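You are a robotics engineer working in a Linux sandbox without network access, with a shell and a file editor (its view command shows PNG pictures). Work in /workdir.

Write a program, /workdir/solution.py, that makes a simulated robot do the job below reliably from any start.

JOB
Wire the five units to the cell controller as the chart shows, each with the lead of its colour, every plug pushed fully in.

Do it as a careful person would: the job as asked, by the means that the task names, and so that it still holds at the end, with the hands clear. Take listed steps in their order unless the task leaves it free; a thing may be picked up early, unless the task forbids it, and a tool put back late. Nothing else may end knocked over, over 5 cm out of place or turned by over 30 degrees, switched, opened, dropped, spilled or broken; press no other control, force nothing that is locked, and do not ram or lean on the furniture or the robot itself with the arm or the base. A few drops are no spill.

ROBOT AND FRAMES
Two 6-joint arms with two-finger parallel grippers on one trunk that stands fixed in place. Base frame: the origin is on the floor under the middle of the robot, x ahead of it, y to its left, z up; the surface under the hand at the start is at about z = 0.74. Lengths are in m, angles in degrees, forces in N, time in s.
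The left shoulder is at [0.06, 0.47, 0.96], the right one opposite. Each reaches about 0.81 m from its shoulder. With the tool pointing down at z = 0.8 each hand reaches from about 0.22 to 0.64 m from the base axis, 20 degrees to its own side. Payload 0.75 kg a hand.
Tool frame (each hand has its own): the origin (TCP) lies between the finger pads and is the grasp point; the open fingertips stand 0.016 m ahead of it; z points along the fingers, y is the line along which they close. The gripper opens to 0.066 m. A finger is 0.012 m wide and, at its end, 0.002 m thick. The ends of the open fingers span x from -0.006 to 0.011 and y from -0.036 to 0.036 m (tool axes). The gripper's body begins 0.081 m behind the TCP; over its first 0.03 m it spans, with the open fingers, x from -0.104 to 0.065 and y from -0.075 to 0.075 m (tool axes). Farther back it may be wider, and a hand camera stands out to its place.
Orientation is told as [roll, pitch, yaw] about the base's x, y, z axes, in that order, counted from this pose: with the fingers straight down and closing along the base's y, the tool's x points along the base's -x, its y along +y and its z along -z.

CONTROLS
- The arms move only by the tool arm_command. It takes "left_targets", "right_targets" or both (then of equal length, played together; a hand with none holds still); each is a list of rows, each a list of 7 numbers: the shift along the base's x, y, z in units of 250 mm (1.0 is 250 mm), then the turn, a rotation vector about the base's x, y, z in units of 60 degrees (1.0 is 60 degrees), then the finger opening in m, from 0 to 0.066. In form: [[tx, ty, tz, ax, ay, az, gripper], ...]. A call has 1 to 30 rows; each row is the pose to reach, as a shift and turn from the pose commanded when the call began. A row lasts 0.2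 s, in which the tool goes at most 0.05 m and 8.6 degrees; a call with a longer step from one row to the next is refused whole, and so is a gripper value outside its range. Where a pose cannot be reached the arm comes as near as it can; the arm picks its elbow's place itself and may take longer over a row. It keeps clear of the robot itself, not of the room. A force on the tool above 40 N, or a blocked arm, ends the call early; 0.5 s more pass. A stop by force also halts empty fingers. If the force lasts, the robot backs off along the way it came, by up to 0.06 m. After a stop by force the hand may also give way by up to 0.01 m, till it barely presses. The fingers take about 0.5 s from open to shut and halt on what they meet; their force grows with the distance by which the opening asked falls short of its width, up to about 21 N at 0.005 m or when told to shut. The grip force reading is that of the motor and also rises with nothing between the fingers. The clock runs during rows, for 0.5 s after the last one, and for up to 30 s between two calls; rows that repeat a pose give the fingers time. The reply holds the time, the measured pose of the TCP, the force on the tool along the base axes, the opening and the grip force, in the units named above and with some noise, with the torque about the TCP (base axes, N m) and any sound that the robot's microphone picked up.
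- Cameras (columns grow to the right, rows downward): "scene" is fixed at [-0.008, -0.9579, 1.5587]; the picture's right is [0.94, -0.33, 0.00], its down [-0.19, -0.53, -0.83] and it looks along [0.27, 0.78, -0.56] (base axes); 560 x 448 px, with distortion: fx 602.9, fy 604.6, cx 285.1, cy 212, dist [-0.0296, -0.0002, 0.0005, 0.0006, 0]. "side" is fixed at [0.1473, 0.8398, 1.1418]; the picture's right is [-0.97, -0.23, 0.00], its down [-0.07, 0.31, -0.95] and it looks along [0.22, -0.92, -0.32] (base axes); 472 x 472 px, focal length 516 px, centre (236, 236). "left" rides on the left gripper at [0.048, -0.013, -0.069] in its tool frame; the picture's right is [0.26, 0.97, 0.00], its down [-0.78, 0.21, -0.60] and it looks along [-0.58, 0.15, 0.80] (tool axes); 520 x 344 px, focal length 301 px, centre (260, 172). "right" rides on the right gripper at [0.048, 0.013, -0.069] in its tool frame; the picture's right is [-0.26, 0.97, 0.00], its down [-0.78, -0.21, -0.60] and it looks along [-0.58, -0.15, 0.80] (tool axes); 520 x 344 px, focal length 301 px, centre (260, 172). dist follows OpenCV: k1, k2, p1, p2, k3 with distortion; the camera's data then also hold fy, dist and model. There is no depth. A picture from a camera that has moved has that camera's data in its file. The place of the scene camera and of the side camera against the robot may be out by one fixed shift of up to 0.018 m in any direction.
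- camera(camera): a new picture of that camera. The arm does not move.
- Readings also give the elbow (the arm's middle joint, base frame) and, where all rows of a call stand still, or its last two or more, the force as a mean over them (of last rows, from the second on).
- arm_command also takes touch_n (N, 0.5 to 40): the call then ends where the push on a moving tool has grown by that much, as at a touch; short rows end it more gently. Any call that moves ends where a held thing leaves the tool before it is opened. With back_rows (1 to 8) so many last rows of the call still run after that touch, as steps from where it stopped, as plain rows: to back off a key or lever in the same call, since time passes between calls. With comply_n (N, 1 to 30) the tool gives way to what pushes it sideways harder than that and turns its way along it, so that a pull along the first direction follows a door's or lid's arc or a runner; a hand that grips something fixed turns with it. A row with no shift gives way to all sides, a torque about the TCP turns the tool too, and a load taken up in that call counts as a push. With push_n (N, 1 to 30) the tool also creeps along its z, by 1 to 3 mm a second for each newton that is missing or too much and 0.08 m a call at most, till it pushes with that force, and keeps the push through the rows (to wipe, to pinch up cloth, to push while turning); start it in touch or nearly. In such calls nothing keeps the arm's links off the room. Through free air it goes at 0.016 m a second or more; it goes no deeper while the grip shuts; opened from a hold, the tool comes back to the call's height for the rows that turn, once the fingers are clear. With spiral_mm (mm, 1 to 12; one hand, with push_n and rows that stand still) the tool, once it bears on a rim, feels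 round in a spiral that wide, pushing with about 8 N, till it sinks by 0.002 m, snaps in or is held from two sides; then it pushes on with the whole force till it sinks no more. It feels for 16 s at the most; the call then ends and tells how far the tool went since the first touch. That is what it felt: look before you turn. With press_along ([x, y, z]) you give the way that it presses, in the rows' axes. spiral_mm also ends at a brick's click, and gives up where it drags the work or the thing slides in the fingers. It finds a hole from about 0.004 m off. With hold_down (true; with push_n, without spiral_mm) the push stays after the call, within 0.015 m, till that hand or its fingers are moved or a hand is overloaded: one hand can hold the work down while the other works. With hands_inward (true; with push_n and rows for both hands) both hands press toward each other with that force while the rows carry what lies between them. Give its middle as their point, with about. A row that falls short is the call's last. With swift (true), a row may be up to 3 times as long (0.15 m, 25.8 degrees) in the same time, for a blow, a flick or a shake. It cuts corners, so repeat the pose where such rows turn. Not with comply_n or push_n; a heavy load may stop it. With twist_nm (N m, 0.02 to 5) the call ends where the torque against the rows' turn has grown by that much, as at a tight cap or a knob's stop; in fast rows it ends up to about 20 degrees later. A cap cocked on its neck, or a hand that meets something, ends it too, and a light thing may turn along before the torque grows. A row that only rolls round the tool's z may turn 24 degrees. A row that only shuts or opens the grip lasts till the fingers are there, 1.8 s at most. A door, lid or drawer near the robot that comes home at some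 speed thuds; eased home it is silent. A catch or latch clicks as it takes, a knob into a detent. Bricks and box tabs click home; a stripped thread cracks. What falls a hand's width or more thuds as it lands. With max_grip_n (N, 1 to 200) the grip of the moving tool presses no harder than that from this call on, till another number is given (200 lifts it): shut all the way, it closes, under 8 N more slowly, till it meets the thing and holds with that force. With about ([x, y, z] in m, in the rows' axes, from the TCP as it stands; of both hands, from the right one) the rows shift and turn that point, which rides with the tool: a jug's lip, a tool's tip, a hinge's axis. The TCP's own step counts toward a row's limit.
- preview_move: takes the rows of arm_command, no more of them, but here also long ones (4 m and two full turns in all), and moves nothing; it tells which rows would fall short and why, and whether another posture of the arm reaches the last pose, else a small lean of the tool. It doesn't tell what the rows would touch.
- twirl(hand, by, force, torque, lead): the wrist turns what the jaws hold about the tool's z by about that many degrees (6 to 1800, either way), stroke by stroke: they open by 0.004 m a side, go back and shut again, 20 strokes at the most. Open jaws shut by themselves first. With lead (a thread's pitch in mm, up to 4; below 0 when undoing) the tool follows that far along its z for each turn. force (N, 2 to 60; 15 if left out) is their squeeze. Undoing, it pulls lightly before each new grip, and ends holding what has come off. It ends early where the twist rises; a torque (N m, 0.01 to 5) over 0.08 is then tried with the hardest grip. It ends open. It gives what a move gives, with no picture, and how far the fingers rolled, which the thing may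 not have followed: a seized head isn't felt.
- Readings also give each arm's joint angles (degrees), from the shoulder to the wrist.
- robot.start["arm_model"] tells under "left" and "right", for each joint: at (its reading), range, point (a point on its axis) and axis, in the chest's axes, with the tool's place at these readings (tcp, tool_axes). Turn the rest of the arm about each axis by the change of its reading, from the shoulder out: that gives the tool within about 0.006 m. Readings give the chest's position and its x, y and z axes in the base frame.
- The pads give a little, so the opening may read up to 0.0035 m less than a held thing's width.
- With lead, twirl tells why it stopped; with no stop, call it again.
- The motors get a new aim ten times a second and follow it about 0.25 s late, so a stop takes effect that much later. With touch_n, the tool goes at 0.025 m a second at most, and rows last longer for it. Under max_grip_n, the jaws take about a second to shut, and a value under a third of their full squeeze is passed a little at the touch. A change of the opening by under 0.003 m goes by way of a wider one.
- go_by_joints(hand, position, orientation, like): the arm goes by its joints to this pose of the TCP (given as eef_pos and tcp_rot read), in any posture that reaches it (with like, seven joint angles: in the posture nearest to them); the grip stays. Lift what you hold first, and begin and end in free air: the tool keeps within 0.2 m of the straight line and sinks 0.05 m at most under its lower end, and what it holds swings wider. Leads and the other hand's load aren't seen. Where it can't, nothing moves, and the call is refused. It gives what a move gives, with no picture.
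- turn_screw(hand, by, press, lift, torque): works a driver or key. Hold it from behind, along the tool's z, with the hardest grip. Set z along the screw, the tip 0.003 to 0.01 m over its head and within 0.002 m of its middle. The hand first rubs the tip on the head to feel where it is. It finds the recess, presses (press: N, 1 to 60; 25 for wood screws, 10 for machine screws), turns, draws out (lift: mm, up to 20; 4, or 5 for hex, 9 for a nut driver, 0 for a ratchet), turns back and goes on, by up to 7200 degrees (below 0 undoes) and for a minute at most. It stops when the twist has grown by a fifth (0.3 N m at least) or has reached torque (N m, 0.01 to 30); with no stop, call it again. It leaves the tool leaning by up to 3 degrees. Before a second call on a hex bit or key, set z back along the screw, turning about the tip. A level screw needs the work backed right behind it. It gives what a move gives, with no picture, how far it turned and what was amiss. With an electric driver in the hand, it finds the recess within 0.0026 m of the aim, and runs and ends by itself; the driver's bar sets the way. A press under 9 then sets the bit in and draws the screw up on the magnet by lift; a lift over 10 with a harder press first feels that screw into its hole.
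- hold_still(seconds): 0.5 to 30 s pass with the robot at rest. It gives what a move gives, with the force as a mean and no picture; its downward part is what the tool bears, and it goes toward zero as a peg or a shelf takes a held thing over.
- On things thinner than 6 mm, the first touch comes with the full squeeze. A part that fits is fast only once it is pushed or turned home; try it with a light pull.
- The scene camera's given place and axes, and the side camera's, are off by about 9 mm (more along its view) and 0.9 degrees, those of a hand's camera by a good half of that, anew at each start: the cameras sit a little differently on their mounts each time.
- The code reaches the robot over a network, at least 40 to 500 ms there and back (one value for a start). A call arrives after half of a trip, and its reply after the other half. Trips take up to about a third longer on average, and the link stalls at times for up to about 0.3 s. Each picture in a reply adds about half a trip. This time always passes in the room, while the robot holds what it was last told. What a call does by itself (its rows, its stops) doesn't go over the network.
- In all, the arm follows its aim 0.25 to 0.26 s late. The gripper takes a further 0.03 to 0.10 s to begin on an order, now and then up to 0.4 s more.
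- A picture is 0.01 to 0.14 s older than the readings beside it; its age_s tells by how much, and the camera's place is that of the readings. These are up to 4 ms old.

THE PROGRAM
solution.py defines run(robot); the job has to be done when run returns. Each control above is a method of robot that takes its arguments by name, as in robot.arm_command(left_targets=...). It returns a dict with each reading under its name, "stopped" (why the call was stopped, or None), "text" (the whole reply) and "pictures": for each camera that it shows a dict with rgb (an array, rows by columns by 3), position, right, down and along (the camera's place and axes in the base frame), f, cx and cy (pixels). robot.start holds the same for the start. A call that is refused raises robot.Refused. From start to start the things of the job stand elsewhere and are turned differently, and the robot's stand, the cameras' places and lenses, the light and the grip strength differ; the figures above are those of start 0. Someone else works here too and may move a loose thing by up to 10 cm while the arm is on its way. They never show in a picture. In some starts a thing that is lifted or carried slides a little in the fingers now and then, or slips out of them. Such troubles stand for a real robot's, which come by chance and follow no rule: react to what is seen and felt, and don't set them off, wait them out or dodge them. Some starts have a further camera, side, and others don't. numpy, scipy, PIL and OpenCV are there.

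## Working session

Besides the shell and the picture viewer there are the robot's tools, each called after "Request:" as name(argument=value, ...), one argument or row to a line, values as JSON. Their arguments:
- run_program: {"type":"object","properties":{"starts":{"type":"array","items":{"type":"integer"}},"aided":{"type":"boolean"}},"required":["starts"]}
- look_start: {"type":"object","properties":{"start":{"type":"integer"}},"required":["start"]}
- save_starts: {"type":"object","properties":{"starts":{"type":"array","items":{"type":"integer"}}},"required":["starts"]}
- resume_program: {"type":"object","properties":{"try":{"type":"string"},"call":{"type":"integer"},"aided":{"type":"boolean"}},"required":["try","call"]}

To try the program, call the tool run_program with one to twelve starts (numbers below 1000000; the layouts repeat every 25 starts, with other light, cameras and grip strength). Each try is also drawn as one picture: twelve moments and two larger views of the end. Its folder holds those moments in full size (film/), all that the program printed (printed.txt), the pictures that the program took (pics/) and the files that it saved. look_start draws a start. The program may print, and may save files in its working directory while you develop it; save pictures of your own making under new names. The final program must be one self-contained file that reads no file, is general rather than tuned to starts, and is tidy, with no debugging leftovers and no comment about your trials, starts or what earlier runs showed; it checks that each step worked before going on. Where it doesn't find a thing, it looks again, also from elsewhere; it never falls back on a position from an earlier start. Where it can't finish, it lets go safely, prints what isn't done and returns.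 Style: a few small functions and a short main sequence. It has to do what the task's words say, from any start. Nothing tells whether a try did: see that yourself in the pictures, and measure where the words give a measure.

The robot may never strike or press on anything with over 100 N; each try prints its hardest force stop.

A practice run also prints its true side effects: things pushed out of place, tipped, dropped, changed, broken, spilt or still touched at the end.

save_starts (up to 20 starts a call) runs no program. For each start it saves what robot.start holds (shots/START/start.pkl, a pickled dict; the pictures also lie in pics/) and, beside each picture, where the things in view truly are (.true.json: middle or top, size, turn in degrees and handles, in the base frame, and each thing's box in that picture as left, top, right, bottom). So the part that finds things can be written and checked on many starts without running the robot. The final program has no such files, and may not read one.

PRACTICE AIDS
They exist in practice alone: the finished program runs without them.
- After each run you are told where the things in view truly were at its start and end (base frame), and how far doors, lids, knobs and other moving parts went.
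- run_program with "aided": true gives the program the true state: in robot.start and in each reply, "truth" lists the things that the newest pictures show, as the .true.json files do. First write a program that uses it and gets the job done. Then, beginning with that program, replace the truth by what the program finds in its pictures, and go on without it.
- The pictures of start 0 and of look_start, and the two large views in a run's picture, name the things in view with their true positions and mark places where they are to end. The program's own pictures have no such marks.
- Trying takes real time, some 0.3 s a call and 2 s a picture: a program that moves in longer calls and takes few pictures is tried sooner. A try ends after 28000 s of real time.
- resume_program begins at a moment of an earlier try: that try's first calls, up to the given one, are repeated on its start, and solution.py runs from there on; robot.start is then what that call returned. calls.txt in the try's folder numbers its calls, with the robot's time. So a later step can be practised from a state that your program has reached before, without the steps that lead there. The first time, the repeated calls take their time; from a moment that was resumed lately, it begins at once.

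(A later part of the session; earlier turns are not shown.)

View /workdir/view/a.png

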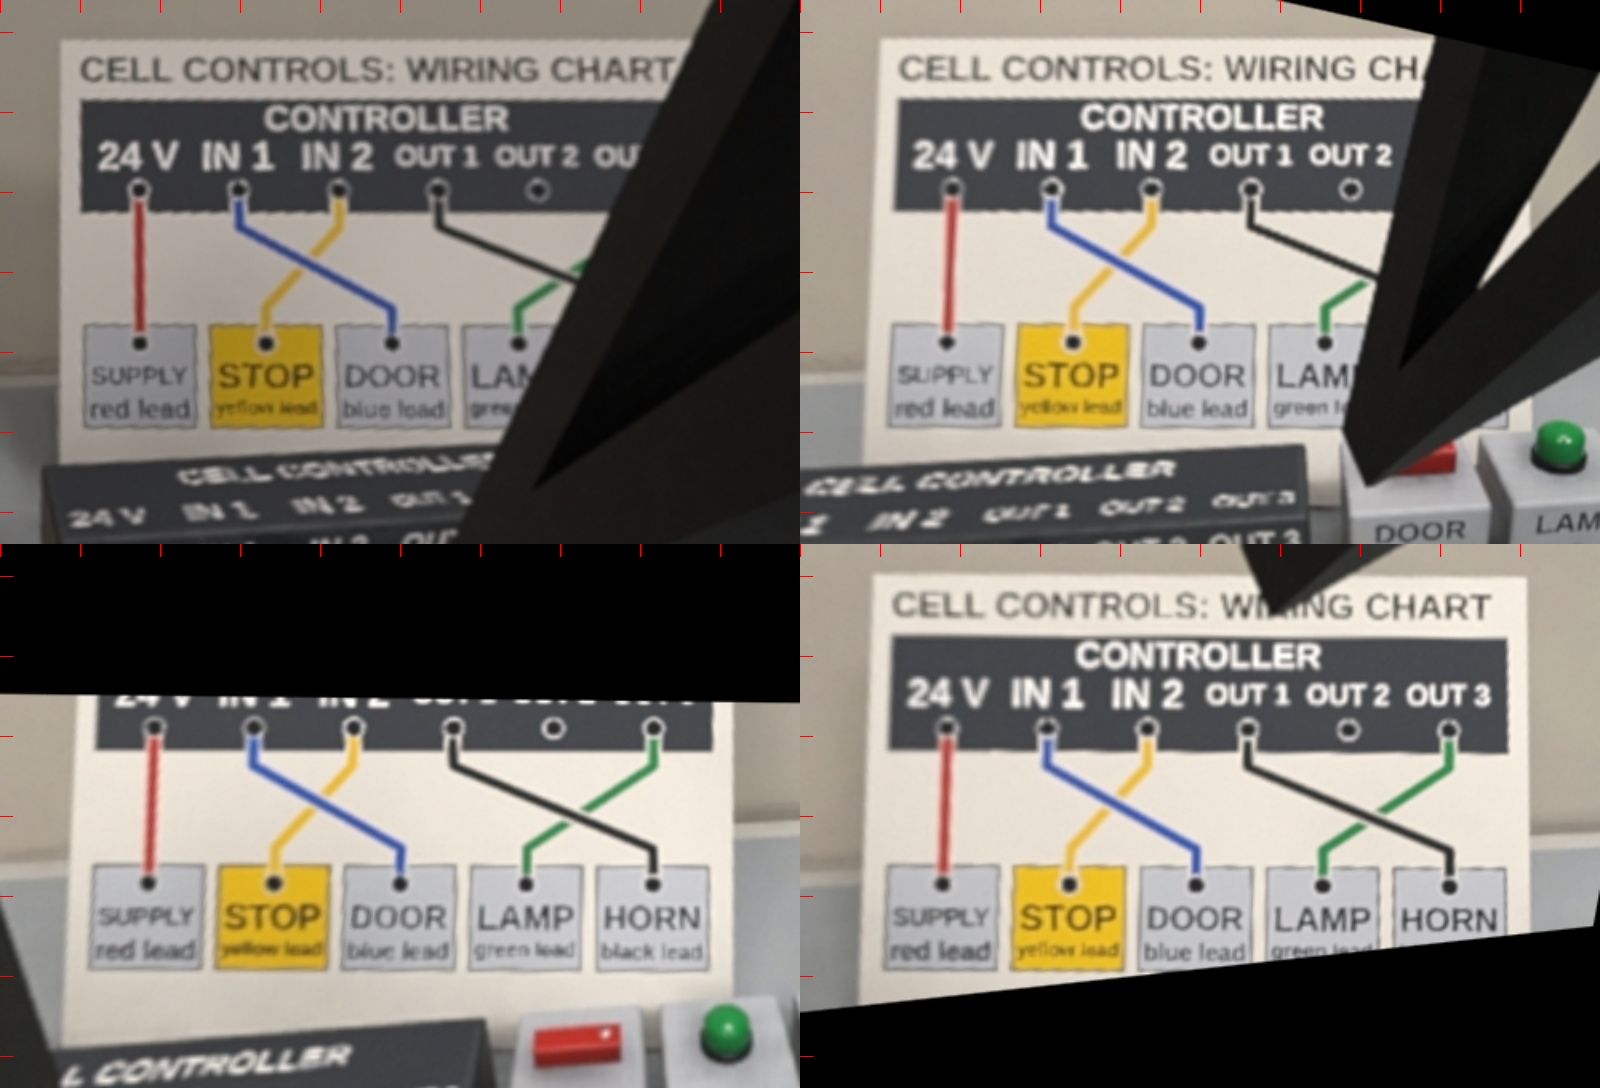

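```bash
cd /workdir && ls -la . src dev tools runs && cat tools/build.sh && wc -l src/* dev/* && cat src/a_geom.py src/b_view.py
```

```text
.:
total 104
drwxr-xr-x 12 agent agent  4096 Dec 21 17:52 .
drwxr-xr-x 22 root  root   4096 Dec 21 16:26 ..
drwxr-xr-x  2 agent agent  4096 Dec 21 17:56 __pycache__
drwxr-xr-x  2 agent agent  4096 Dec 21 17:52 dev
drwxr-xr-x  3 agent agent  4096 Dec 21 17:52 old
drwxr-xr-x  2 agent agent  4096 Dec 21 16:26 pics
drwxr-xr-x 24 agent agent  4096 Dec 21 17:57 runs
drwxr-xr-x 27 agent agent  4096 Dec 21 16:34 shots
-rw-r--r--  1 agent agent 54053 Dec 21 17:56 solution.py
drwxr-xr-x  2 agent agent  4096 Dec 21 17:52 src
drwxr-xr-x  3 agent agent  4096 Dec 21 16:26 start0
drwxr-xr-x  2 agent agent  4096 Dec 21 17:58 tools
drwxr-xr-x  2 agent agent  4096 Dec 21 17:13 view

dev:
total 28
drwxr-xr-x  2 agent agent 4096 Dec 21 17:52 .
drwxr-xr-x 12 agent agent 4096 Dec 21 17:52 ..
-rw-r--r--  1 agent agent  415 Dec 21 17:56 collect.py
-rw-r--r--  1 agent agent  216 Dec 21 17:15 fix.py
-rw-r--r--  1 agent agent 4412 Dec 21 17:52 log.py
-rw-r--r--  1 agent agent 3007 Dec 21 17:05 t1.py

runs:
total 96
drwxr-xr-x 24 agent agent 4096 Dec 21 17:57 .
drwxr-xr-x 12 agent agent 4096 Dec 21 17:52 ..
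drwxr-xr-x  4 agent agent 4096 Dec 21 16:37 003_start0
drwxr-xr-x  4 agent agent 4096 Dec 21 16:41 004_start0
drwxr-xr-x  4 agent agent 4096 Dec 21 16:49 005_start0
drwxr-xr-x  4 agent agent 4096 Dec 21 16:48 005_start1
drwxr-xr-x  4 agent agent 4096 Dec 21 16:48 005_start2
drwxr-xr-x  4 agent agent 4096 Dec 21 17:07 006_start0
drwxr-xr-x  4 agent agent 4096 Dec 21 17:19 007_start0
drwxr-xr-x  4 agent agent 4096 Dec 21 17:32 008_start0
drwxr-xr-x  4 agent agent 4096 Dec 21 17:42 009_start0
drwxr-xr-x  4 agent agent 4096 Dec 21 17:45 010_start0
drwxr-xr-x  4 agent agent 4096 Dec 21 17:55 011_start1
drwxr-xr-x  4 agent agent 4096 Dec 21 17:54 011_start11
drwxr-xr-x  4 agent agent 4096 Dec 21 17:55 011_start16
drwxr-xr-x  4 agent agent 4096 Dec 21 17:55 011_start17
drwxr-xr-x  4 agent agent 4096 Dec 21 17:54 011_start2
drwxr-xr-x  4 agent agent 4096 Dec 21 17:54 011_start20
drwxr-xr-x  4 agent agent 4096 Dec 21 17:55 011_start23
drwxr-xr-x  4 agent agent 4096 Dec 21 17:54 011_start5
drwxr-xr-x  4 agent agent 4096 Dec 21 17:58 012_start16
drwxr-xr-x  4 agent agent 4096 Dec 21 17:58 012_start17
drwxr-xr-x  4 agent agent 4096 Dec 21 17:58 012_start20
drwxr-xr-x  4 agent agent 4096 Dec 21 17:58 012_start5

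src:
total 64
drwxr-xr-x  2 agent agent  4096 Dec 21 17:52 .
drwxr-xr-x 12 agent agent  4096 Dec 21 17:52 ..
-rw-r--r--  1 agent agent  4053 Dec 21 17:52 a_geom.py
-rw-r--r--  1 agent agent 13112 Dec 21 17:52 b_view.py
-rw-r--r--  1 agent agent  5767 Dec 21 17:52 c_plug.py
-rw-r--r--  1 agent agent  7991 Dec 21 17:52 e_arm.py
-rw-r--r--  1 agent agent  2925 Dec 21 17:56 f_plan.py
-rw-r--r--  1 agent agent 15162 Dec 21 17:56 g_job.py

tools:
total 148
drwxr-xr-x  2 agent agent 4096 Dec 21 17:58 .
drwxr-xr-x 12 agent agent 4096 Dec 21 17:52 ..
-rw-r--r--  1 agent agent 2901 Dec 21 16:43 ba0.py
-rw-r--r--  1 agent agent 1190 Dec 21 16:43 ba1.py
-rw-r--r--  1 agent agent 6395 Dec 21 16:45 ba2.py
-rwxr-xr-x  1 agent agent  150 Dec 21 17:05 build.sh
-rw-r--r--  1 agent agent  689 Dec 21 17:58 c1.py
-rw-r--r--  1 agent agent 1288 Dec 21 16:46 cal.py
-rw-r--r--  1 agent agent 1401 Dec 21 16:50 fing.py
-rw-r--r--  1 agent agent  407 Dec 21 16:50 fing2.py
-rw-r--r--  1 agent agent 3878 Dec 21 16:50 fing3.py
-rw-r--r--  1 agent agent  604 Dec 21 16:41 j.py
-rw-r--r--  1 agent agent 1380 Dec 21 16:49 j2.py
-rw-r--r--  1 agent agent  814 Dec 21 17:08 k1.py
-rw-r--r--  1 agent agent  642 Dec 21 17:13 k2.py
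-rw-r--r--  1 agent agent  578 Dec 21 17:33 k3.py
-rw-r--r--  1 agent agent  635 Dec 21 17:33 k4.py
-rw-r--r--  1 agent agent  577 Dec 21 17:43 k5.py
-rw-r--r--  1 agent agent  691 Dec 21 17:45 k6.py
-rw-r--r--  1 agent agent 1093 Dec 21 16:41 kin.py
-rw-r--r--  1 agent agent  849 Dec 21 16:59 lib.py
-rw-r--r--  1 agent agent  733 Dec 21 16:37 mont.py
-rw-r--r--  1 agent agent 1030 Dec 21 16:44 ortho.py
-rw-r--r--  1 agent agent  837 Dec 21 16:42 ov.py
-rw-r--r--  1 agent agent  348 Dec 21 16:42 pics.py
-rw-r--r--  1 agent agent 2410 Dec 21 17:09 pm.py
-rw-r--r--  1 agent agent  684 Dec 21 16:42 rect.py
-rw-r--r--  1 agent agent  303 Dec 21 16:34 s2.py
-rw-r--r--  1 agent agent  761 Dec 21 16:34 sheet.py
-rw-r--r--  1 agent agent 1351 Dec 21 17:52 sl.py
-rw-r--r--  1 agent agent 1305 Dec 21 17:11 st.py
-rw-r--r--  1 agent agent 1212 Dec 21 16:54 t1.py
-rw-r--r--  1 agent agent  583 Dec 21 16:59 t2.py
-rw-r--r--  1 agent agent 1262 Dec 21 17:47 t3.py
-rw-r--r--  1 agent agent  644 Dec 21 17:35 t4.py
-rw-r--r--  1 agent agent  483 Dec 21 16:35 tr.py
#!/bin/bash
# usage: build.sh [extra files]
cd /workdir; cat src/[a-y]_*.py "$@" > solution.py; python -m py_compile solution.py && wc -l solution.py
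  106 src/a_geom.py
  267 src/b_view.py
  108 src/c_plug.py
  156 src/e_arm.py
   68 src/f_plan.py
  364 src/g_job.py
   12 dev/collect.py
    5 dev/fix.py
   74 dev/log.py
   62 dev/t1.py
 1222 total
"""Wire five units to the cell controller as the chart shows.

All places are in the bench frame: its origin lies on the table under the middle
of the controller's front face, x points into that face, y to the left and z up.
Each arm learns where it stands in that frame from its own hand camera.
"""
import cv2
import numpy as np
from numpy.linalg import inv, norm
from scipy.ndimage import gaussian_filter1d
from scipy.spatial.transform import Rotation

MM = 0.001
DEG = np.pi / 180

# The equipment: middle and half width of each box, and the sockets from left to right.
UNITS = {"SUPPLY": 0.320, "STOP": 0.215, "DOOR": -0.200, "LAMP": -0.275, "HORN": -0.350}
PORTS = {"24 V": 0.125, "IN 1": 0.075, "IN 2": 0.025,
         "OUT 1": -0.025, "OUT 2": -0.075, "OUT 3": -0.125}
SOCKETS = {**UNITS, **PORTS}
BOXES = [(0.320, 0.0446), (0.215, 0.0323), (0.0, 0.1493),
         (-0.200, 0.0323), (-0.275, 0.0323), (-0.350, 0.0323)]
BOX_FOOT, BOX_TOP, BOX_FRONT, BOX_BACK = 0.0054, 0.0731, 0.0012, 0.0698
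SOCKET_HEIGHT, HOLE_RADIUS, RING_RADIUS = 0.0417, 0.0033, 0.0074

# A plug, in its own frame: x points along the pin.
PLUG_HALF, PLUG_ROUNDING = 0.0075, 0.0033
PIN_TIP, PLUG_FRONT, PLUG_REAR, BOOT_END = 0.024, 0.014, -0.0151, -0.024
PIN_LENGTH = PIN_TIP - PLUG_FRONT

# A finger's outline from the hand camera, in the tool frame and from its pad outward.
FINGER = np.array([[17.9, 21.2, -30], [8.4, 1.85, 16], [7.5, 0, 16],
                   [-1.3, -0.1, 15.8], [-21.9, 5.6, -40]]) * MM

COLOURS = {"red": (1, -0.8, -0.2), "yellow": (0.3, 0.7, -1), "green": (-0.9, 1, -0.1),
           "blue": (-0.2, -0.8, 1), "black": (-1 / 3, -1 / 3, -1 / 3)}
HUES = {"red": 0, "yellow": 45, "green": 140, "blue": 220}


class Trouble(Exception):
    """A step did not work."""


# ---------------------------------------------------------------- geometry

def pose(place=(0, 0, 0), turn=(0, 0, 0)):
    """The 4 x 4 pose with this place and this rotation vector."""
    matrix = np.eye(4)
    matrix[:3, :3] = cv2.Rodrigues(np.array(turn, float))[0]
    matrix[:3, 3] = place
    return matrix


def flat_pose(x, y, z, yaw):
    return pose((x, y, z), (0, 0, yaw))


def yaw_of(frame):
    return np.arctan2(frame[1, 0], frame[0, 0])


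def apply(frame, points):
    return np.asarray(points) @ frame[:3, :3].T + frame[:3, 3]


def gap(goal, start):
    """Shift and rotation vector that lead from one pose to another."""
    turn = Rotation.from_matrix(goal[:3, :3] @ start[:3, :3].T).as_rotvec()
    return np.r_[goal[:3, 3] - start[:3, 3], turn]


def shifted(frame, step):
    """The pose moved by a shift and turned about its own origin, along the outer axes."""
    moved = pose(frame[:3, 3] + step[:3], step[3:] if len(step) > 3 else (0, 0, 0))
    moved[:3, :3] = moved[:3, :3] @ frame[:3, :3]
    return moved


def circle(x, radius, count=16):
    angles = np.linspace(0, 2 * np.pi, count, endpoint=False)
    return np.c_[np.full(count, x), radius * np.cos(angles), radius * np.sin(angles)]


def line_marks(start, end, count):
    """Points along a line, each with the line's direction."""
    start, end = np.array(start), np.array(end)
    points = start + np.linspace(0.1, 0.9, count)[:, None] * (end - start)
    return np.c_[points, np.tile((end - start) / norm(end - start), (count, 1))]


def block(xs, ys, zs):
    return np.stack(np.meshgrid(xs, ys, zs, indexing="ij"), -1).reshape(-1, 3)


def plug_parts():
    """Points on the rounded body and on the boot of a plug."""
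    ball = np.vstack([circle(np.sin(a), np.cos(a), 12) for a in np.linspace(-1.5, 1.5, 9) + 0.02])
    core = np.where(ball > 0, (PLUG_FRONT, PLUG_HALF, PLUG_HALF), (PLUG_REAR, -PLUG_HALF, -PLUG_HALF))
    body = core + PLUG_ROUNDING * (ball - np.where(ball > 0, 1, -1))
    return body, np.vstack([circle(PLUG_REAR, 0.0044), circle(BOOT_END, 0.0029)])


PLUG_PARTS = plug_parts()
LYING_DOUBT = (0.002, 0.002, 0.0005, DEG, DEG, 3 * DEG)
HELD_DOUBT = (0.0015, 0.0007, 0.0015, 1.5 * DEG, 3 * DEG, 1.5 * DEG)
SEATED_DOUBT = (0.005, 0.0005, 0.0005, 10 * DEG, 2 * DEG, 2 * DEG)


# ---------------------------------------------------------------- pictures

class View:
    """A hand camera's picture, with the camera's pose in the bench frame."""

    def __init__(self, picture, white):
        self.rgb = (picture["rgb"] / white).astype(np.float32)
        self.hue, saturation, self.bright = cv2.split(
            cv2.cvtColor(cv2.GaussianBlur(self.rgb, (0, 0), 0.8), cv2.COLOR_RGB2HSV))
        self.tint = saturation * self.bright / (self.bright + 0.1)
        self.focal = picture["f"]
        self.centre = np.array([picture["cx"], picture["cy"]]) - 0.5
        self.clear = np.ones(self.rgb.shape[:2], np.float32)
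        self.camera = np.eye(4)
        self.seen = []

    def pixels(self, points, frame=None):
        """Where points show; frame leads from their frame to the camera's."""
        local = apply(inv(self.camera) if frame is None else frame, points)
        return local[..., :2] / np.maximum(local[..., 2:], 0.005) * self.focal + self.centre

    def matrix(self):
        """The 3 x 4 matrix that projects points of the bench frame."""
        return np.c_[np.diag([self.focal, self.focal, 1])[:, :2], np.r_[self.centre, 1]] @ inv(self.camera)[:3]

    def normals(self, marks, frame):
        points, along = marks[:, :3], marks[:, 3:]
        step = self.pixels(points + 1e-4 * along, frame) - self.pixels(points, frame)
        return step[:, ::-1] * (1, -1) / (norm(step, axis=1)[:, None] + 1e-9)

    def tone(self, colour):
        """An image that is high on a lead of this colour, evened out for shade."""
        return self.rgb @ np.float32(COLOURS[colour]) / (cv2.blur(self.bright, (31, 31)) + 0.15)

    def likeness(self, colour):
        """How much each pixel looks like a lead of this colour, from 0 to 1."""
        size = int(0.04 * self.focal / max(self.camera[2, 3], 0.09))
        if colour == "black":
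            around = cv2.morphologyEx(self.bright, cv2.MORPH_CLOSE, np.ones((size, size), np.uint8))
            return ramp(self.bright / (around + 0.02), 0.72, 0.52) * ramp(self.tint, 0.3, 0.2)
        chroma = self.tint * (self.bright + 0.1) * (abs((self.hue - HUES[colour] + 180) % 360 - 180) < 26)
        peak = cv2.dilate(chroma, np.ones((size // 4, size // 4), np.uint8))
        return ramp(chroma / (peak + 0.01), 0.3, 0.55) * ramp(self.tint, 0.12, 0.22)


def camera_pose(picture):
    axes = np.transpose([picture[key] for key in ("right", "down", "along")])
    return pose(picture["position"], Rotation.from_matrix(axes).as_rotvec())


def ramp(values, low, high):
    return np.clip((values - low) / (high - low), 0, 1)


def sample(image, pixels):
    """Values of an image at pixels; zero outside it."""
    grid = np.clip(pixels, -1e4, 1e4).astype(np.float32).reshape(len(pixels), -1, 2)
    values = cv2.remap(image, grid, None, cv2.INTER_LINEAR)
    return values.reshape(pixels.shape[:-1] + image.shape[2:])


def paint(image, pixels, value, margin=0):
    """Fill the convex hull of these pixels."""
    hull = cv2.convexHull(np.round(np.clip(pixels, -3000, 3000) * 8).astype(np.int32))
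    cv2.fillConvexPoly(image, hull, value, shift=3)
    if margin:
        cv2.polylines(image, [hull], True, value, 2 * margin, shift=3)


def edge_offsets(view, image, pixels, normals, reach, falling):
    """Distance along each normal to the strongest edge, and how far to trust it."""
    steps = np.arange(-reach - 1, reach + 1.1, 0.5)
    line = pixels[:, None] + normals[:, None] * steps[:, None]
    slope = gaussian_filter1d(sample(image, line), 1.5, axis=1, order=1)
    strength = -slope if falling else norm(slope, axis=2)
    strength = strength * (sample(view.clear, line) > 0.99)
    peak = (strength * (1 - 0.4 * (steps / reach) ** 2))[:, 2:-2].argmax(1) + 2
    before, top, after = (strength[np.arange(len(peak)), peak + k] for k in (-1, 0, 1))
    offsets = steps[peak] + 0.25 * (before - after) / np.minimum(before - 2 * top + after, -1e-6)
    good = (top >= before) & (top >= after) & (np.minimum(before, after) > 0)
    return np.where(good, offsets, 0), good * ramp(top, 0.008, 0.028)


def refine(view, frame_of, state, prior, cover, matches):
    """Robust least squares: move the state till model points lie on what was matched to them.

    matches holds the points, and for each a direction in the picture, the matched
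    distance along it, a weight and the miss (pixels) beyond which it counts little.
    """
    points, normals, distances, weights, scale = matches

    def misses(x):
        return (view.pixels(points, frame_of(x)) * normals).sum(1) - distances

    miss, stiffness = misses(state), inv(cover)
    slopes = np.array([misses(state + 1e-6 * d) - miss for d in np.eye(len(state))]).T / 1e-6
    step = np.zeros(len(state))
    for widen in (4, 2, 1, 1):
        trust = weights / (1 + ((miss + slopes @ step) / (scale * widen)) ** 2) ** 2
        known = stiffness + slopes.T @ (slopes * trust[:, None])
        step = -np.linalg.solve(known, slopes.T @ (trust * miss) + stiffness @ (state - prior))
    return state + step, inv(known), trust


def fit_edges(view, image, outline, frame_of, state, prior, cover, reaches):
    """Fit a model's outline to a picture's edges; gives state, covariance and each point's fit."""
    for reach in reaches:
        frame = frame_of(state)
        points, normals, weights = outline(frame)
        pixels = view.pixels(points, frame)
        offsets, found = edge_offsets(view, image, pixels, normals, reach, image.ndim == 2)
        distances = (pixels * normals).sum(1) + offsets
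        matches = (points, normals, distances, weights * found, 0.4 + reach / 3)
        state, left, trust = refine(view, frame_of, state, prior, cover, matches)
    return state, left, (trust / weights)[sample(view.clear, pixels) > 0.99]


def best_guess(score, state, spread, rounds=5, count=300):
    """Random search around a state, narrowing in on the highest score."""
    random = np.random.default_rng(0)
    state, spread = np.array(state, float), np.array(spread, float)
    for _ in range(rounds):
        tries = np.vstack([state, state + spread * random.uniform(-1, 1, (count, len(state)))])
        scores = [score(x) for x in tries]
        state, spread = tries[np.argmax(scores)], spread / 2
    return state, max(scores)


def contrast(view, image, points, outward, frame, step):
    """How much higher the image is just inside an outline than just outside it."""
    sides = view.pixels(points, frame) + step * outward * np.array([-1, 1])[:, None, None]
    inside, outside = sample(image, sides)
    return (np.clip(inside - outside, -0.5, 0.5) * sample(view.clear, sides).min(0)).mean()


# ---------------------------------------------------------------- fingers

def finger_points(opening):
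    return [(FINGER + (0, opening / 2, 0)) * (1, side, 1) for side in (1, -1)]


def fit_mount(view, mount, opening):
    """Correct the camera's pose on the hand by the outline of the open fingers."""
    marks = []
    for points, order in zip(finger_points(opening), (-1, 1)):
        for index, count in ((0, 16), (2, 6), (3, 16)):
            marks.append(line_marks(*points[index:index + 2][::order], count))
    marks = np.vstack(marks)
    dark = -np.log(view.rgb.mean(2) + 0.15)
    blurred = cv2.GaussianBlur(dark, (0, 0), 2.5)
    outward = view.normals(marks, inv(mount))

    def frame_of(x):
        return inv(shifted(mount, x))

    shift = best_guess(lambda x: contrast(view, blurred, marks[:, :3], outward, frame_of(x), 5),
                       np.zeros(3), [0.016] * 3, count=1000)[0]
    state, _, fit = fit_edges(
        view, -view.rgb.mean(2), lambda frame: (marks[:, :3], view.normals(marks, frame), 1.0), frame_of,
        np.r_[shift, 0, 0, 0], np.zeros(6), np.diag([0.008] * 3 + [0.3 * DEG] * 3) ** 2, (6, 4, 2, 2))
    return shifted(mount, state), fit.mean()


def hide_fingers(view, mount, opening):
    for points, side in zip(finger_points(opening), (1, -1)):
        root = np.array([[0.024, 0.010, -0.045], [0.03, 0.05, -0.045], [-0.03, 0.008, -0.06], [-0.03, 0.05, -0.06]])
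        root = (root + (0, opening / 2, 0)) * (1, side, 1)
        paint(view.clear, view.pixels(points, inv(mount)), 0, 2)
        paint(view.clear, view.pixels(np.vstack([points[[0, 4]], root]), inv(mount)), 0, 2)


# ---------------------------------------------------------------- equipment

def socket_place(name):
    return np.array([0, SOCKETS[name], SOCKET_HEIGHT])


def equipment_marks(sockets, eye):
    """Points on the rings of these sockets and on the boxes' edges, with weights."""
    marks, weights = [], []
    for name in sockets:
        for x, radius in ((-0.0003, HOLE_RADIUS), (0, RING_RADIUS)):
            ring = circle(x, radius)
            marks.append(np.c_[ring + socket_place(name), np.cross((1, 0, 0), ring) / radius])
            plain = radius == HOLE_RADIUS or name in PORTS or name == "STOP"
            weights += [1.0 if plain else 0.2] * len(ring)
    for middle, half in BOXES:
        left, right, count = middle + half, middle - half, int(half / 0.005)
        lines = [((x, left, BOX_TOP), (x, right, BOX_TOP), count) for x in (BOX_FRONT, BOX_BACK)]
        lines += [((BOX_FRONT, y, BOX_FOOT), (BOX_FRONT, y, BOX_TOP), 6) for y in (left, right)]
        lines += [((BOX_FRONT, y, BOX_TOP), (BOX_BACK, y, BOX_TOP), 6) for y in (left, right)]
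        marks += [line_marks(*line) for line in lines]
    marks = np.vstack(marks)
    weights = np.r_[weights, np.full(len(marks) - len(weights), 0.3)]
    shown = (marks[:, 0] < 0.005) | (eye[2] > BOX_TOP + 0.03)
    return marks[shown], weights[shown]


def find_socket(view, name, reach):
    """The pixel of a socket's middle, looked for within reach (m) of its expected place."""
    cell, half = 0.0005, 14
    steps = np.arange(-half - int(reach / cell), half + int(reach / cell) + 1) * cell
    pixels = view.pixels(socket_place(name) + block([0], steps, steps)).reshape(len(steps), -1, 2)
    radius = np.hypot(*np.mgrid[-half:half + 1, -half:half + 1]) * cell
    disc = np.float32(radius < 0.0068)
    pattern = np.float32(np.clip((radius - HOLE_RADIUS) / 0.0012 + 0.5, 0, 1))
    pattern = (pattern - pattern[disc > 0].mean()) * disc
    patch = sample(view.rgb.min(2), pixels)
    total, squares, clear = (cv2.matchTemplate(image, disc, cv2.TM_CCORR) for image in
                             (patch, patch ** 2, sample(view.clear, pixels)))
    spread = np.sqrt(np.maximum(squares - total ** 2 / disc.sum(), 0.05 ** 2 * disc.sum()))
    match = cv2.matchTemplate(patch, pattern, cv2.TM_CCORR) / spread / norm(pattern)
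    match *= clear > 0.93 * disc.sum()
    row, column = np.unravel_index(match.argmax(), match.shape)
    return pixels[row + half, column + half] if match.max() > 0.82 else None


def guess_bench(view):
    """Rough x, y and yaw of the equipment in the frame of the view's camera pose."""
    dark, yellow = ramp(view.bright, 0.62, 0.42) * ramp(view.tint, 0.3, 0.2), view.likeness("yellow")
    maps = np.dstack([dark, yellow, 1 - np.maximum(dark, yellow)]) - 0.5
    maps = cv2.GaussianBlur(maps * view.clear[..., None], (0, 0), 2)
    ys = np.arange(-0.38, 0.37, 0.01)
    top = block([0.01, 0.03, 0.055], ys, [BOX_TOP])
    points = np.vstack([top, block([0], ys, [0.015, 0.028]), block([-0.012, 0.13], ys, [0])])
    kind = np.where(abs(points[:, 1]) < 0.15, 0, np.where(abs(points[:, 1] - UNITS["STOP"]) < 0.033, 1, 2))
    kind[points[:, 2] == 0] = 2
    wanted = np.eye(3)[kind] * (1, 3, 0.5)

    def score(x):
        return (sample(maps, view.pixels(apply(flat_pose(x[0], x[1], 0, x[2]), points))) * wanted).sum()

    return best_guess(score, np.zeros(3), (0.09, 0.16, 7 * DEG), count=1500)[0]


def fit_equipment(view, camera_of, state, cover, sockets):
    """Update an arm's calibration by the sockets and boxes in its picture."""
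    def frame_of(x):
        return inv(camera_of(x))

    prior, view.camera = state, camera_of(state)
    tries = np.random.default_rng(0).multivariate_normal(state, cover, 30)
    frames = [view.camera @ frame_of(x) for x in tries]
    found, sure = {}, []
    for name in sockets:
        place = socket_place(name)
        doubt = np.std([apply(frame, place) for frame in frames], 0).max()
        pixel = find_socket(view, name, np.clip(4 * doubt, 0.008, 0.02))
        if pixel is not None:
            found[name] = pixel
        elif doubt < 0.0012:
            sure.append(name)
    view.seen = list(found)
    if found:
        points = np.repeat([socket_place(name) for name in found], 2, 0)
        matches = (points, np.tile(np.eye(2), (len(found), 1)), np.ravel(list(found.values())), 1.0, 8)
        for _ in range(3):
            state = refine(view, frame_of, state, prior, cover, matches)[0]
    if found or sure:
        marks, weights = equipment_marks(view.seen + sure, view.camera[:3, 3])
        state, cover, _ = fit_edges(
            view, view.rgb, lambda frame: (marks[:, :3], view.normals(marks, frame), weights),
            frame_of, state, prior, cover, (4, 3, 2, 2))
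        view.camera = camera_of(state)
    return state, cover
```

```bash
cd /workdir && cat src/c_plug.py src/e_arm.py
```

```text
# ---------------------------------------------------------------- plugs

def plug_outline(view, frame):
    """Points on a plug's outline as the camera sees it, their outward normals and weights."""
    hulls = [cv2.convexHull(np.float32(view.pixels(part, frame)), returnPoints=False)[:, 0] for part in PLUG_PARTS]
    points, normals = [], []
    for index, part in enumerate(PLUG_PARTS):
        corners = part[np.r_[hulls[index], hulls[index][0]]]
        pixels = view.pixels(corners, frame)
        lengths = np.r_[0, np.cumsum(norm(np.diff(pixels, axis=0), axis=1))]
        other = np.float32(view.pixels(PLUG_PARTS[1 - index][hulls[1 - index]], frame))
        for length in np.linspace(0, lengths[-1], (64, 24)[index], endpoint=False):
            k = np.searchsorted(lengths, length, "right") - 1
            share = (length - lengths[k]) / (lengths[k + 1] - lengths[k])
            along = (pixels[k + 1] - pixels[k]) / (lengths[k + 1] - lengths[k])
            point = corners[k] + share * (corners[k + 1] - corners[k])
            covered = cv2.pointPolygonTest(other, tuple(map(float, view.pixels(point, frame))), True) > -1
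            if not covered and point[0] > BOOT_END + 0.001:
                points.append(point)
                normals.append((along[1], -along[0]))
    points = np.array(points)
    return points, np.array(normals), np.where(points[:, 0] < PLUG_REAR, 0.5, 1.0)


def hide_plug(view, plug):
    for part in PLUG_PARTS:
        paint(view.clear, view.pixels(apply(plug, part)), 0, 3)


def fit_plug(view, colour, guess, doubt):
    """A plug's pose from its outline near a guess, and the share of the outline that fits.

    doubt tells how far the guess may be off, along and about the plug's own axes.
    """
    def frame_of(x):
        return inv(view.camera) @ guess @ pose(x[:3], x[3:])

    state, _, fit = fit_edges(
        view, view.tone(colour), lambda frame: plug_outline(view, frame), frame_of,
        np.zeros(6), np.zeros(6), np.diag(np.square(doubt)), (4, 3, 2, 2))
    return guess @ pose(state[:3], state[3:]), fit.sum() / max(len(fit), 30)


def track_plug(view, colour, guess, doubt, spread):
    """As fit_plug, but it also searches within spread, in case the plug has moved."""
    frame = inv(view.camera) @ guess
    points, outward, _ = plug_outline(view, frame)
    step = np.clip(0.0012 * view.focal / norm(frame[:3, 3]), 2, 4)
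    image = cv2.GaussianBlur(view.tone(colour), (0, 0), step / 2)
    x = best_guess(lambda x: contrast(view, image, points, outward, frame @ pose(x[:3], x[3:]), step),
                   np.zeros(6), spread, count=250)[0]
    near, far = (fit_plug(view, colour, start, doubt) for start in (guess, guess @ pose(x[:3], x[3:])))
    return far if far[1] > near[1] + 0.06 else near


def lying_plugs(view, colour):
    """The plugs of a colour that lie on the table in this view, as (pose, score), best first."""
    signs, eye = (2 * view.likeness(colour) - 1) * view.clear, view.camera[:3, 3]
    xs, ys = np.arange(-0.42, 0.05, MM), np.arange(-0.58, 0.58, MM)
    ground = view.matrix() @ np.array([[0, MM, xs[0]], [MM, 0, ys[0]], [0, 0, PLUG_HALF], [0, 0, 1]])
    plan = cv2.warpPerspective(signs, ground, (len(ys), len(xs)), flags=cv2.WARP_INVERSE_MAP | cv2.INTER_LINEAR)
    plan[eye[0] + (xs - eye[0]) * eye[2] / (eye[2] - PLUG_HALF) > -0.003] = 0
    blobs = cv2.blur(plan, (11, 11)) - 0.7 * np.maximum(cv2.blur(plan, (61, 61)) + 0.3, 0)
    blobs[-50:] = blobs[:50] = blobs[:, -50:] = blobs[:, :50] = -1
    plugs = []
    for _ in range(4):
        row, column = np.unravel_index(blobs.argmax(), blobs.shape)
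        if blobs[row, column] < 0.45:
            break
        patch = plan[row - 50:row + 51, column - 50:column + 51]
        plug, score = match_plug(view, patch, np.array([xs[row], ys[column], PLUG_HALF]))
        cv2.circle(blobs, (int(column), int(row)), 14, -1, -1)
        whole = sample(view.clear, view.pixels(apply(plug, block([-0.03, -0.015, 0, 0.018], [-0.01, 0, 0.01], [0]))))
        if score > 0.45 and whole.mean() > 0.8 and all(norm(gap(plug, other)[:3]) > 0.013 for other, _ in plugs):
            plug, fit = fit_plug(view, colour, plug, (0.004, 0.004, 0.0005, DEG, DEG, 8 * DEG))
            plugs.append((levelled(plug), min(score, fit + 0.15)))
    return sorted((item for item in plugs if item[1] > 0.45), key=lambda item: -item[1])


def levelled(plug):
    return flat_pose(*plug[:3, 3], yaw_of(plug))


def match_plug(view, patch, middle):
    """The best pose of a plug in a patch of a plan view of the table, and its score."""
    eye, best = view.camera[:3, 3], (None, -np.inf)
    lead = np.vstack([circle(BOOT_END, 0.002), circle(BOOT_END - 0.008, 0.002)])
    for yaw in np.arange(0, 360, 7.5) * DEG:
        shape = np.zeros((71, 71), np.float32)
        for part in (*PLUG_PARTS, lead):
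            rays = apply(flat_pose(*middle, yaw), part) - eye
            flat = eye + rays * (middle[2] - eye[2]) / rays[:, 2:] - middle
            paint(shape, flat[:, 1::-1] / MM + 35, 1)
        rim = cv2.dilate(shape, np.ones((9, 9))) - shape
        scores = cv2.matchTemplate(patch, (shape - 0.3 * rim) / (shape + 0.3 * rim).sum(), cv2.TM_CCORR)
        if scores.max() > best[1]:
            row, column = np.unravel_index(scores.argmax(), scores.shape)
            best = flat_pose(*middle + np.array([row - 15, column - 15, 0]) * MM, yaw), scores.max()
    return best


def lead_points(view, colour):
    """Points on the table, in front of the equipment, that have a lead's colour."""
    points = block(np.arange(-0.35, -0.01, 0.003), np.arange(-0.45, 0.45, 0.003), [0.003])
    pixels = view.pixels(points).reshape(-1, 300, 2)
    return points[sample(view.likeness(colour) * view.clear, pixels).ravel() > 0.4]


# ---------------------------------------------------------------- arms

JOINTS = [0, 1, 3, 4, 5, 6]
FINGERS_DOWN = pose(turn=(0, np.pi, 0))
# Half the width of the band in which a joint's friction holds it against its motor.
FRICTION = np.array([0.12, 1.08, 0.3, 0.15, 0.2, 0.03]) * DEG
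STIFFNESS = np.array([200, 130, 400, 50, 130, 10])
# An arm's calibration: the bench's x, y, z and yaw, six joint offsets, the hand's shift and turn.
FIRST_GUESS = np.r_[0.52, 0, 0.74, 0, np.zeros(12)]
FIRST_DOUBT = np.r_[0.012, 0.012, 0.003, 3 * DEG, np.array([1, 1, 1, 2.5, 2, 2.5]) * DEG, [0.002] * 3, [0.5 * DEG] * 3]
DRIFT_PER_METRE = np.r_[np.zeros(4), [0.2 * DEG] * 6, [0.002] * 3, [0.5 * DEG] * 3]


class Arm:
    """One arm with its hand camera."""

    def __init__(self, robot, name):
        start, model = robot.start, robot.start["arm_model"][name]
        self.robot, self.name, self.side = robot, name, 1 if name == "left" else -1
        chest = np.array(start["chest position"])
        self.zero = np.radians(model["at"])[JOINTS]
        self.range = np.radians(model["range"])[JOINTS]
        self.pivots = np.array(model["point"])[JOINTS] + chest
        self.axes = np.array(model["axis"])[JOINTS]
        self.axes /= norm(self.axes, axis=1)[:, None]
        self.rest = pose(model["tcp"] + chest, Rotation.from_matrix(np.transpose(model["tool_axes"])).as_rotvec())
        self.state, self.cover = FIRST_GUESS.copy(), np.diag(FIRST_DOUBT ** 2)
        self.read(start)
        self.command, self.slack = self.chain(self.joints)[0], np.zeros(6)
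        self.opening = self.width
        picture = start["pictures"][name]
        self.white = np.median(picture["rgb"][:70, 150:370].reshape(-1, 3), 0)
        self.given_mount = inv(self.command) @ camera_pose(picture)
        self.mount = fit_mount(View(picture, self.white), self.given_mount, self.width)[0]
        self.looked_from, self.held = self.tool(), None

    def chain(self, joints):
        """The tool's pose in the base frame by the arm's model, and its Jacobian."""
        frame, axes, pivots = np.eye(4), [], []
        for axis, pivot, angle in zip(self.axes, self.pivots, joints - self.zero):
            axes.append(frame[:3, :3] @ axis)
            pivots.append(apply(frame, pivot))
            turn = pose(turn=axis * angle)
            turn[:3, 3] = pivot - turn[:3, :3] @ pivot
            frame = frame @ turn
        frame = frame @ self.rest
        return frame, np.c_[np.cross(axes, frame[:3, 3] - pivots), axes].T

    def solve(self, goal, joints):
        """Joint angles near the given ones at which the model gives this pose; and the miss."""
        weights = np.array([1, 1, 1, 0.2, 0.2, 0.2])
        for _ in range(40):
            frame, jacobian = self.chain(joints)
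            miss, jacobian = gap(goal, frame) * weights, jacobian * weights[:, None]
            step = np.linalg.solve(jacobian.T @ jacobian + 1e-4 * np.eye(6), jacobian.T @ miss)
            joints = np.clip(joints + step / max(1, abs(step).max() / 0.3), *self.range.T)
            if norm(miss) < 2e-5:
                break
        return joints, norm(miss)

    def tool(self, state=None):
        """The tool's true pose in the bench frame."""
        x = self.state if state is None else state
        return inv(flat_pose(*x[:4])) @ self.chain(self.joints + x[4:10])[0] @ pose(x[10:13], x[13:])

    def joints_for(self, goal, near):
        x = self.state
        joints, miss = self.solve(flat_pose(*x[:4]) @ goal @ inv(pose(x[10:13], x[13:])), near + x[4:10])
        return joints - x[4:10], miss

    def strain(self, goal):
        """How awkward a pose is for the arm: stretched, or with a straight wrist. Infinite if out of reach."""
        joints, miss = self.joints_for(goal, np.radians([45 * self.side, 30, 80, 0, 60, 45 * self.side]))
        elbow, roll, wrist = np.degrees(joints[2:5])
        if miss > 0.001 or elbow < 38 or wrist < 12:
            return np.inf
        return (max(65 - elbow, 0) / 15) ** 2 + (max(30 - wrist, 0) / 10) ** 2 + (roll / 90) ** 4

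    def distance(self, frame):
        """How far a place is from the shoulder, over the table."""
        return norm((apply(flat_pose(*self.state[:4]), frame[:3, 3]) - self.pivots[1])[:2])

    def read(self, reply):
        turn = Rotation.from_euler("xyz", reply[self.name + "_tcp_rot"], degrees=True).as_rotvec()
        reading = pose(reply[self.name + "_eef_pos"], turn) @ FINGERS_DOWN
        self.joints = self.solve(reading, np.radians(reply[self.name + "_joint angles"])[JOINTS])[0]
        self.width, self.force = reply[self.name + "_width"], np.array(reply[self.name + "_force"])

    def send(self, commands):
        """Play a list of commanded poses; False if the robot stopped early."""
        rows, last = [], self.command
        for command in commands:
            step = gap(command, last)
            parts = int(max(norm(step[:3]) / 0.048, norm(step[3:]) / (8.2 * DEG))) + 1
            rows += [shifted(last, step * (k + 1) / parts) for k in range(parts)]
            last = command
        while rows:
            batch, rows = rows[:30], rows[30:]
            steps = [gap(row, self.command) / ([0.25] * 3 + [60 * DEG] * 3) for row in batch]
            reply = self.robot.arm_command(
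                **{self.name + "_targets": [[*map(float, step), float(self.opening)] for step in steps]})
            self.read(reply)
            self.command = batch[-1]
            if reply["stopped"]:
                self.command = self.chain(self.joints)[0]
                return False
        return True

    def move(self, *goals, pace=0.025, push=None):
        """Go through these poses on straight lines, leading each joint by its friction.

        In contact, push is the force toward the equipment that the joints are also led by.
        """
        path, last = [self.joints], self.tool()
        for goal in goals:
            step = gap(goal, last)
            parts = int(max(norm(step[:3]) / pace, norm(step[3:]) / (6 * DEG))) + 1
            for k in range(parts):
                path.append(self.joints_for(shifted(last, step * (k + 1) / parts), path[-1])[0])
            last = goal
        ways = np.clip(np.diff(path, axis=0) * parts / (0.06 * DEG), -1, 1)
        aims = path[1:] + self.slack + ways * FRICTION
        if push:
            aims += push * self.chain(path[-1])[1][0] / STIFFNESS
        done = self.send([self.chain(aim)[0] for aim in aims] + [self.chain(aims[-1])[0]])
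        if done and push is None:
            lead, went = aims[-1] - self.joints, self.joints - path[0]
            sliding = (abs(went) > 0.1 * DEG) & (abs(ways[-1]) == 1)
            slack = np.where(sliding, lead - ways[-1] * FRICTION, np.clip(self.slack, lead - FRICTION, lead + FRICTION))
            self.slack = self.slack + (slack - self.slack) * (1 if norm(went) > 8 * DEG else 0.7)
        return done

    def grip(self, opening):
        self.opening = opening
        self.send([self.command] * 2)

    def view(self):
        """A new picture, with the fingers and what they hold marked as not clear."""
        picture = self.robot.camera(camera=self.name)["pictures"][self.name]
        self.joints = self.solve(camera_pose(picture) @ inv(self.given_mount), self.joints)[0]
        view = View(picture, self.white)
        view.camera = self.tool() @ self.mount
        hide_fingers(view, self.mount, self.width)
        if self.held is not None:
            hide_plug(view, self.tool() @ self.held)
        return view

    def locate(self, view, sockets):
        """Update the calibration by the boxes and these free sockets in a new picture."""
        step = gap(self.tool(), self.looked_from)
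        self.cover = self.cover + np.diag(DRIFT_PER_METRE ** 2) * (0.01 + norm(step[:3]) + 0.2 * norm(step[3:]))
        self.state, self.cover = fit_equipment(
            view, lambda x: self.tool(x) @ self.mount, self.state, self.cover, sockets)
        self.looked_from = self.tool()
```

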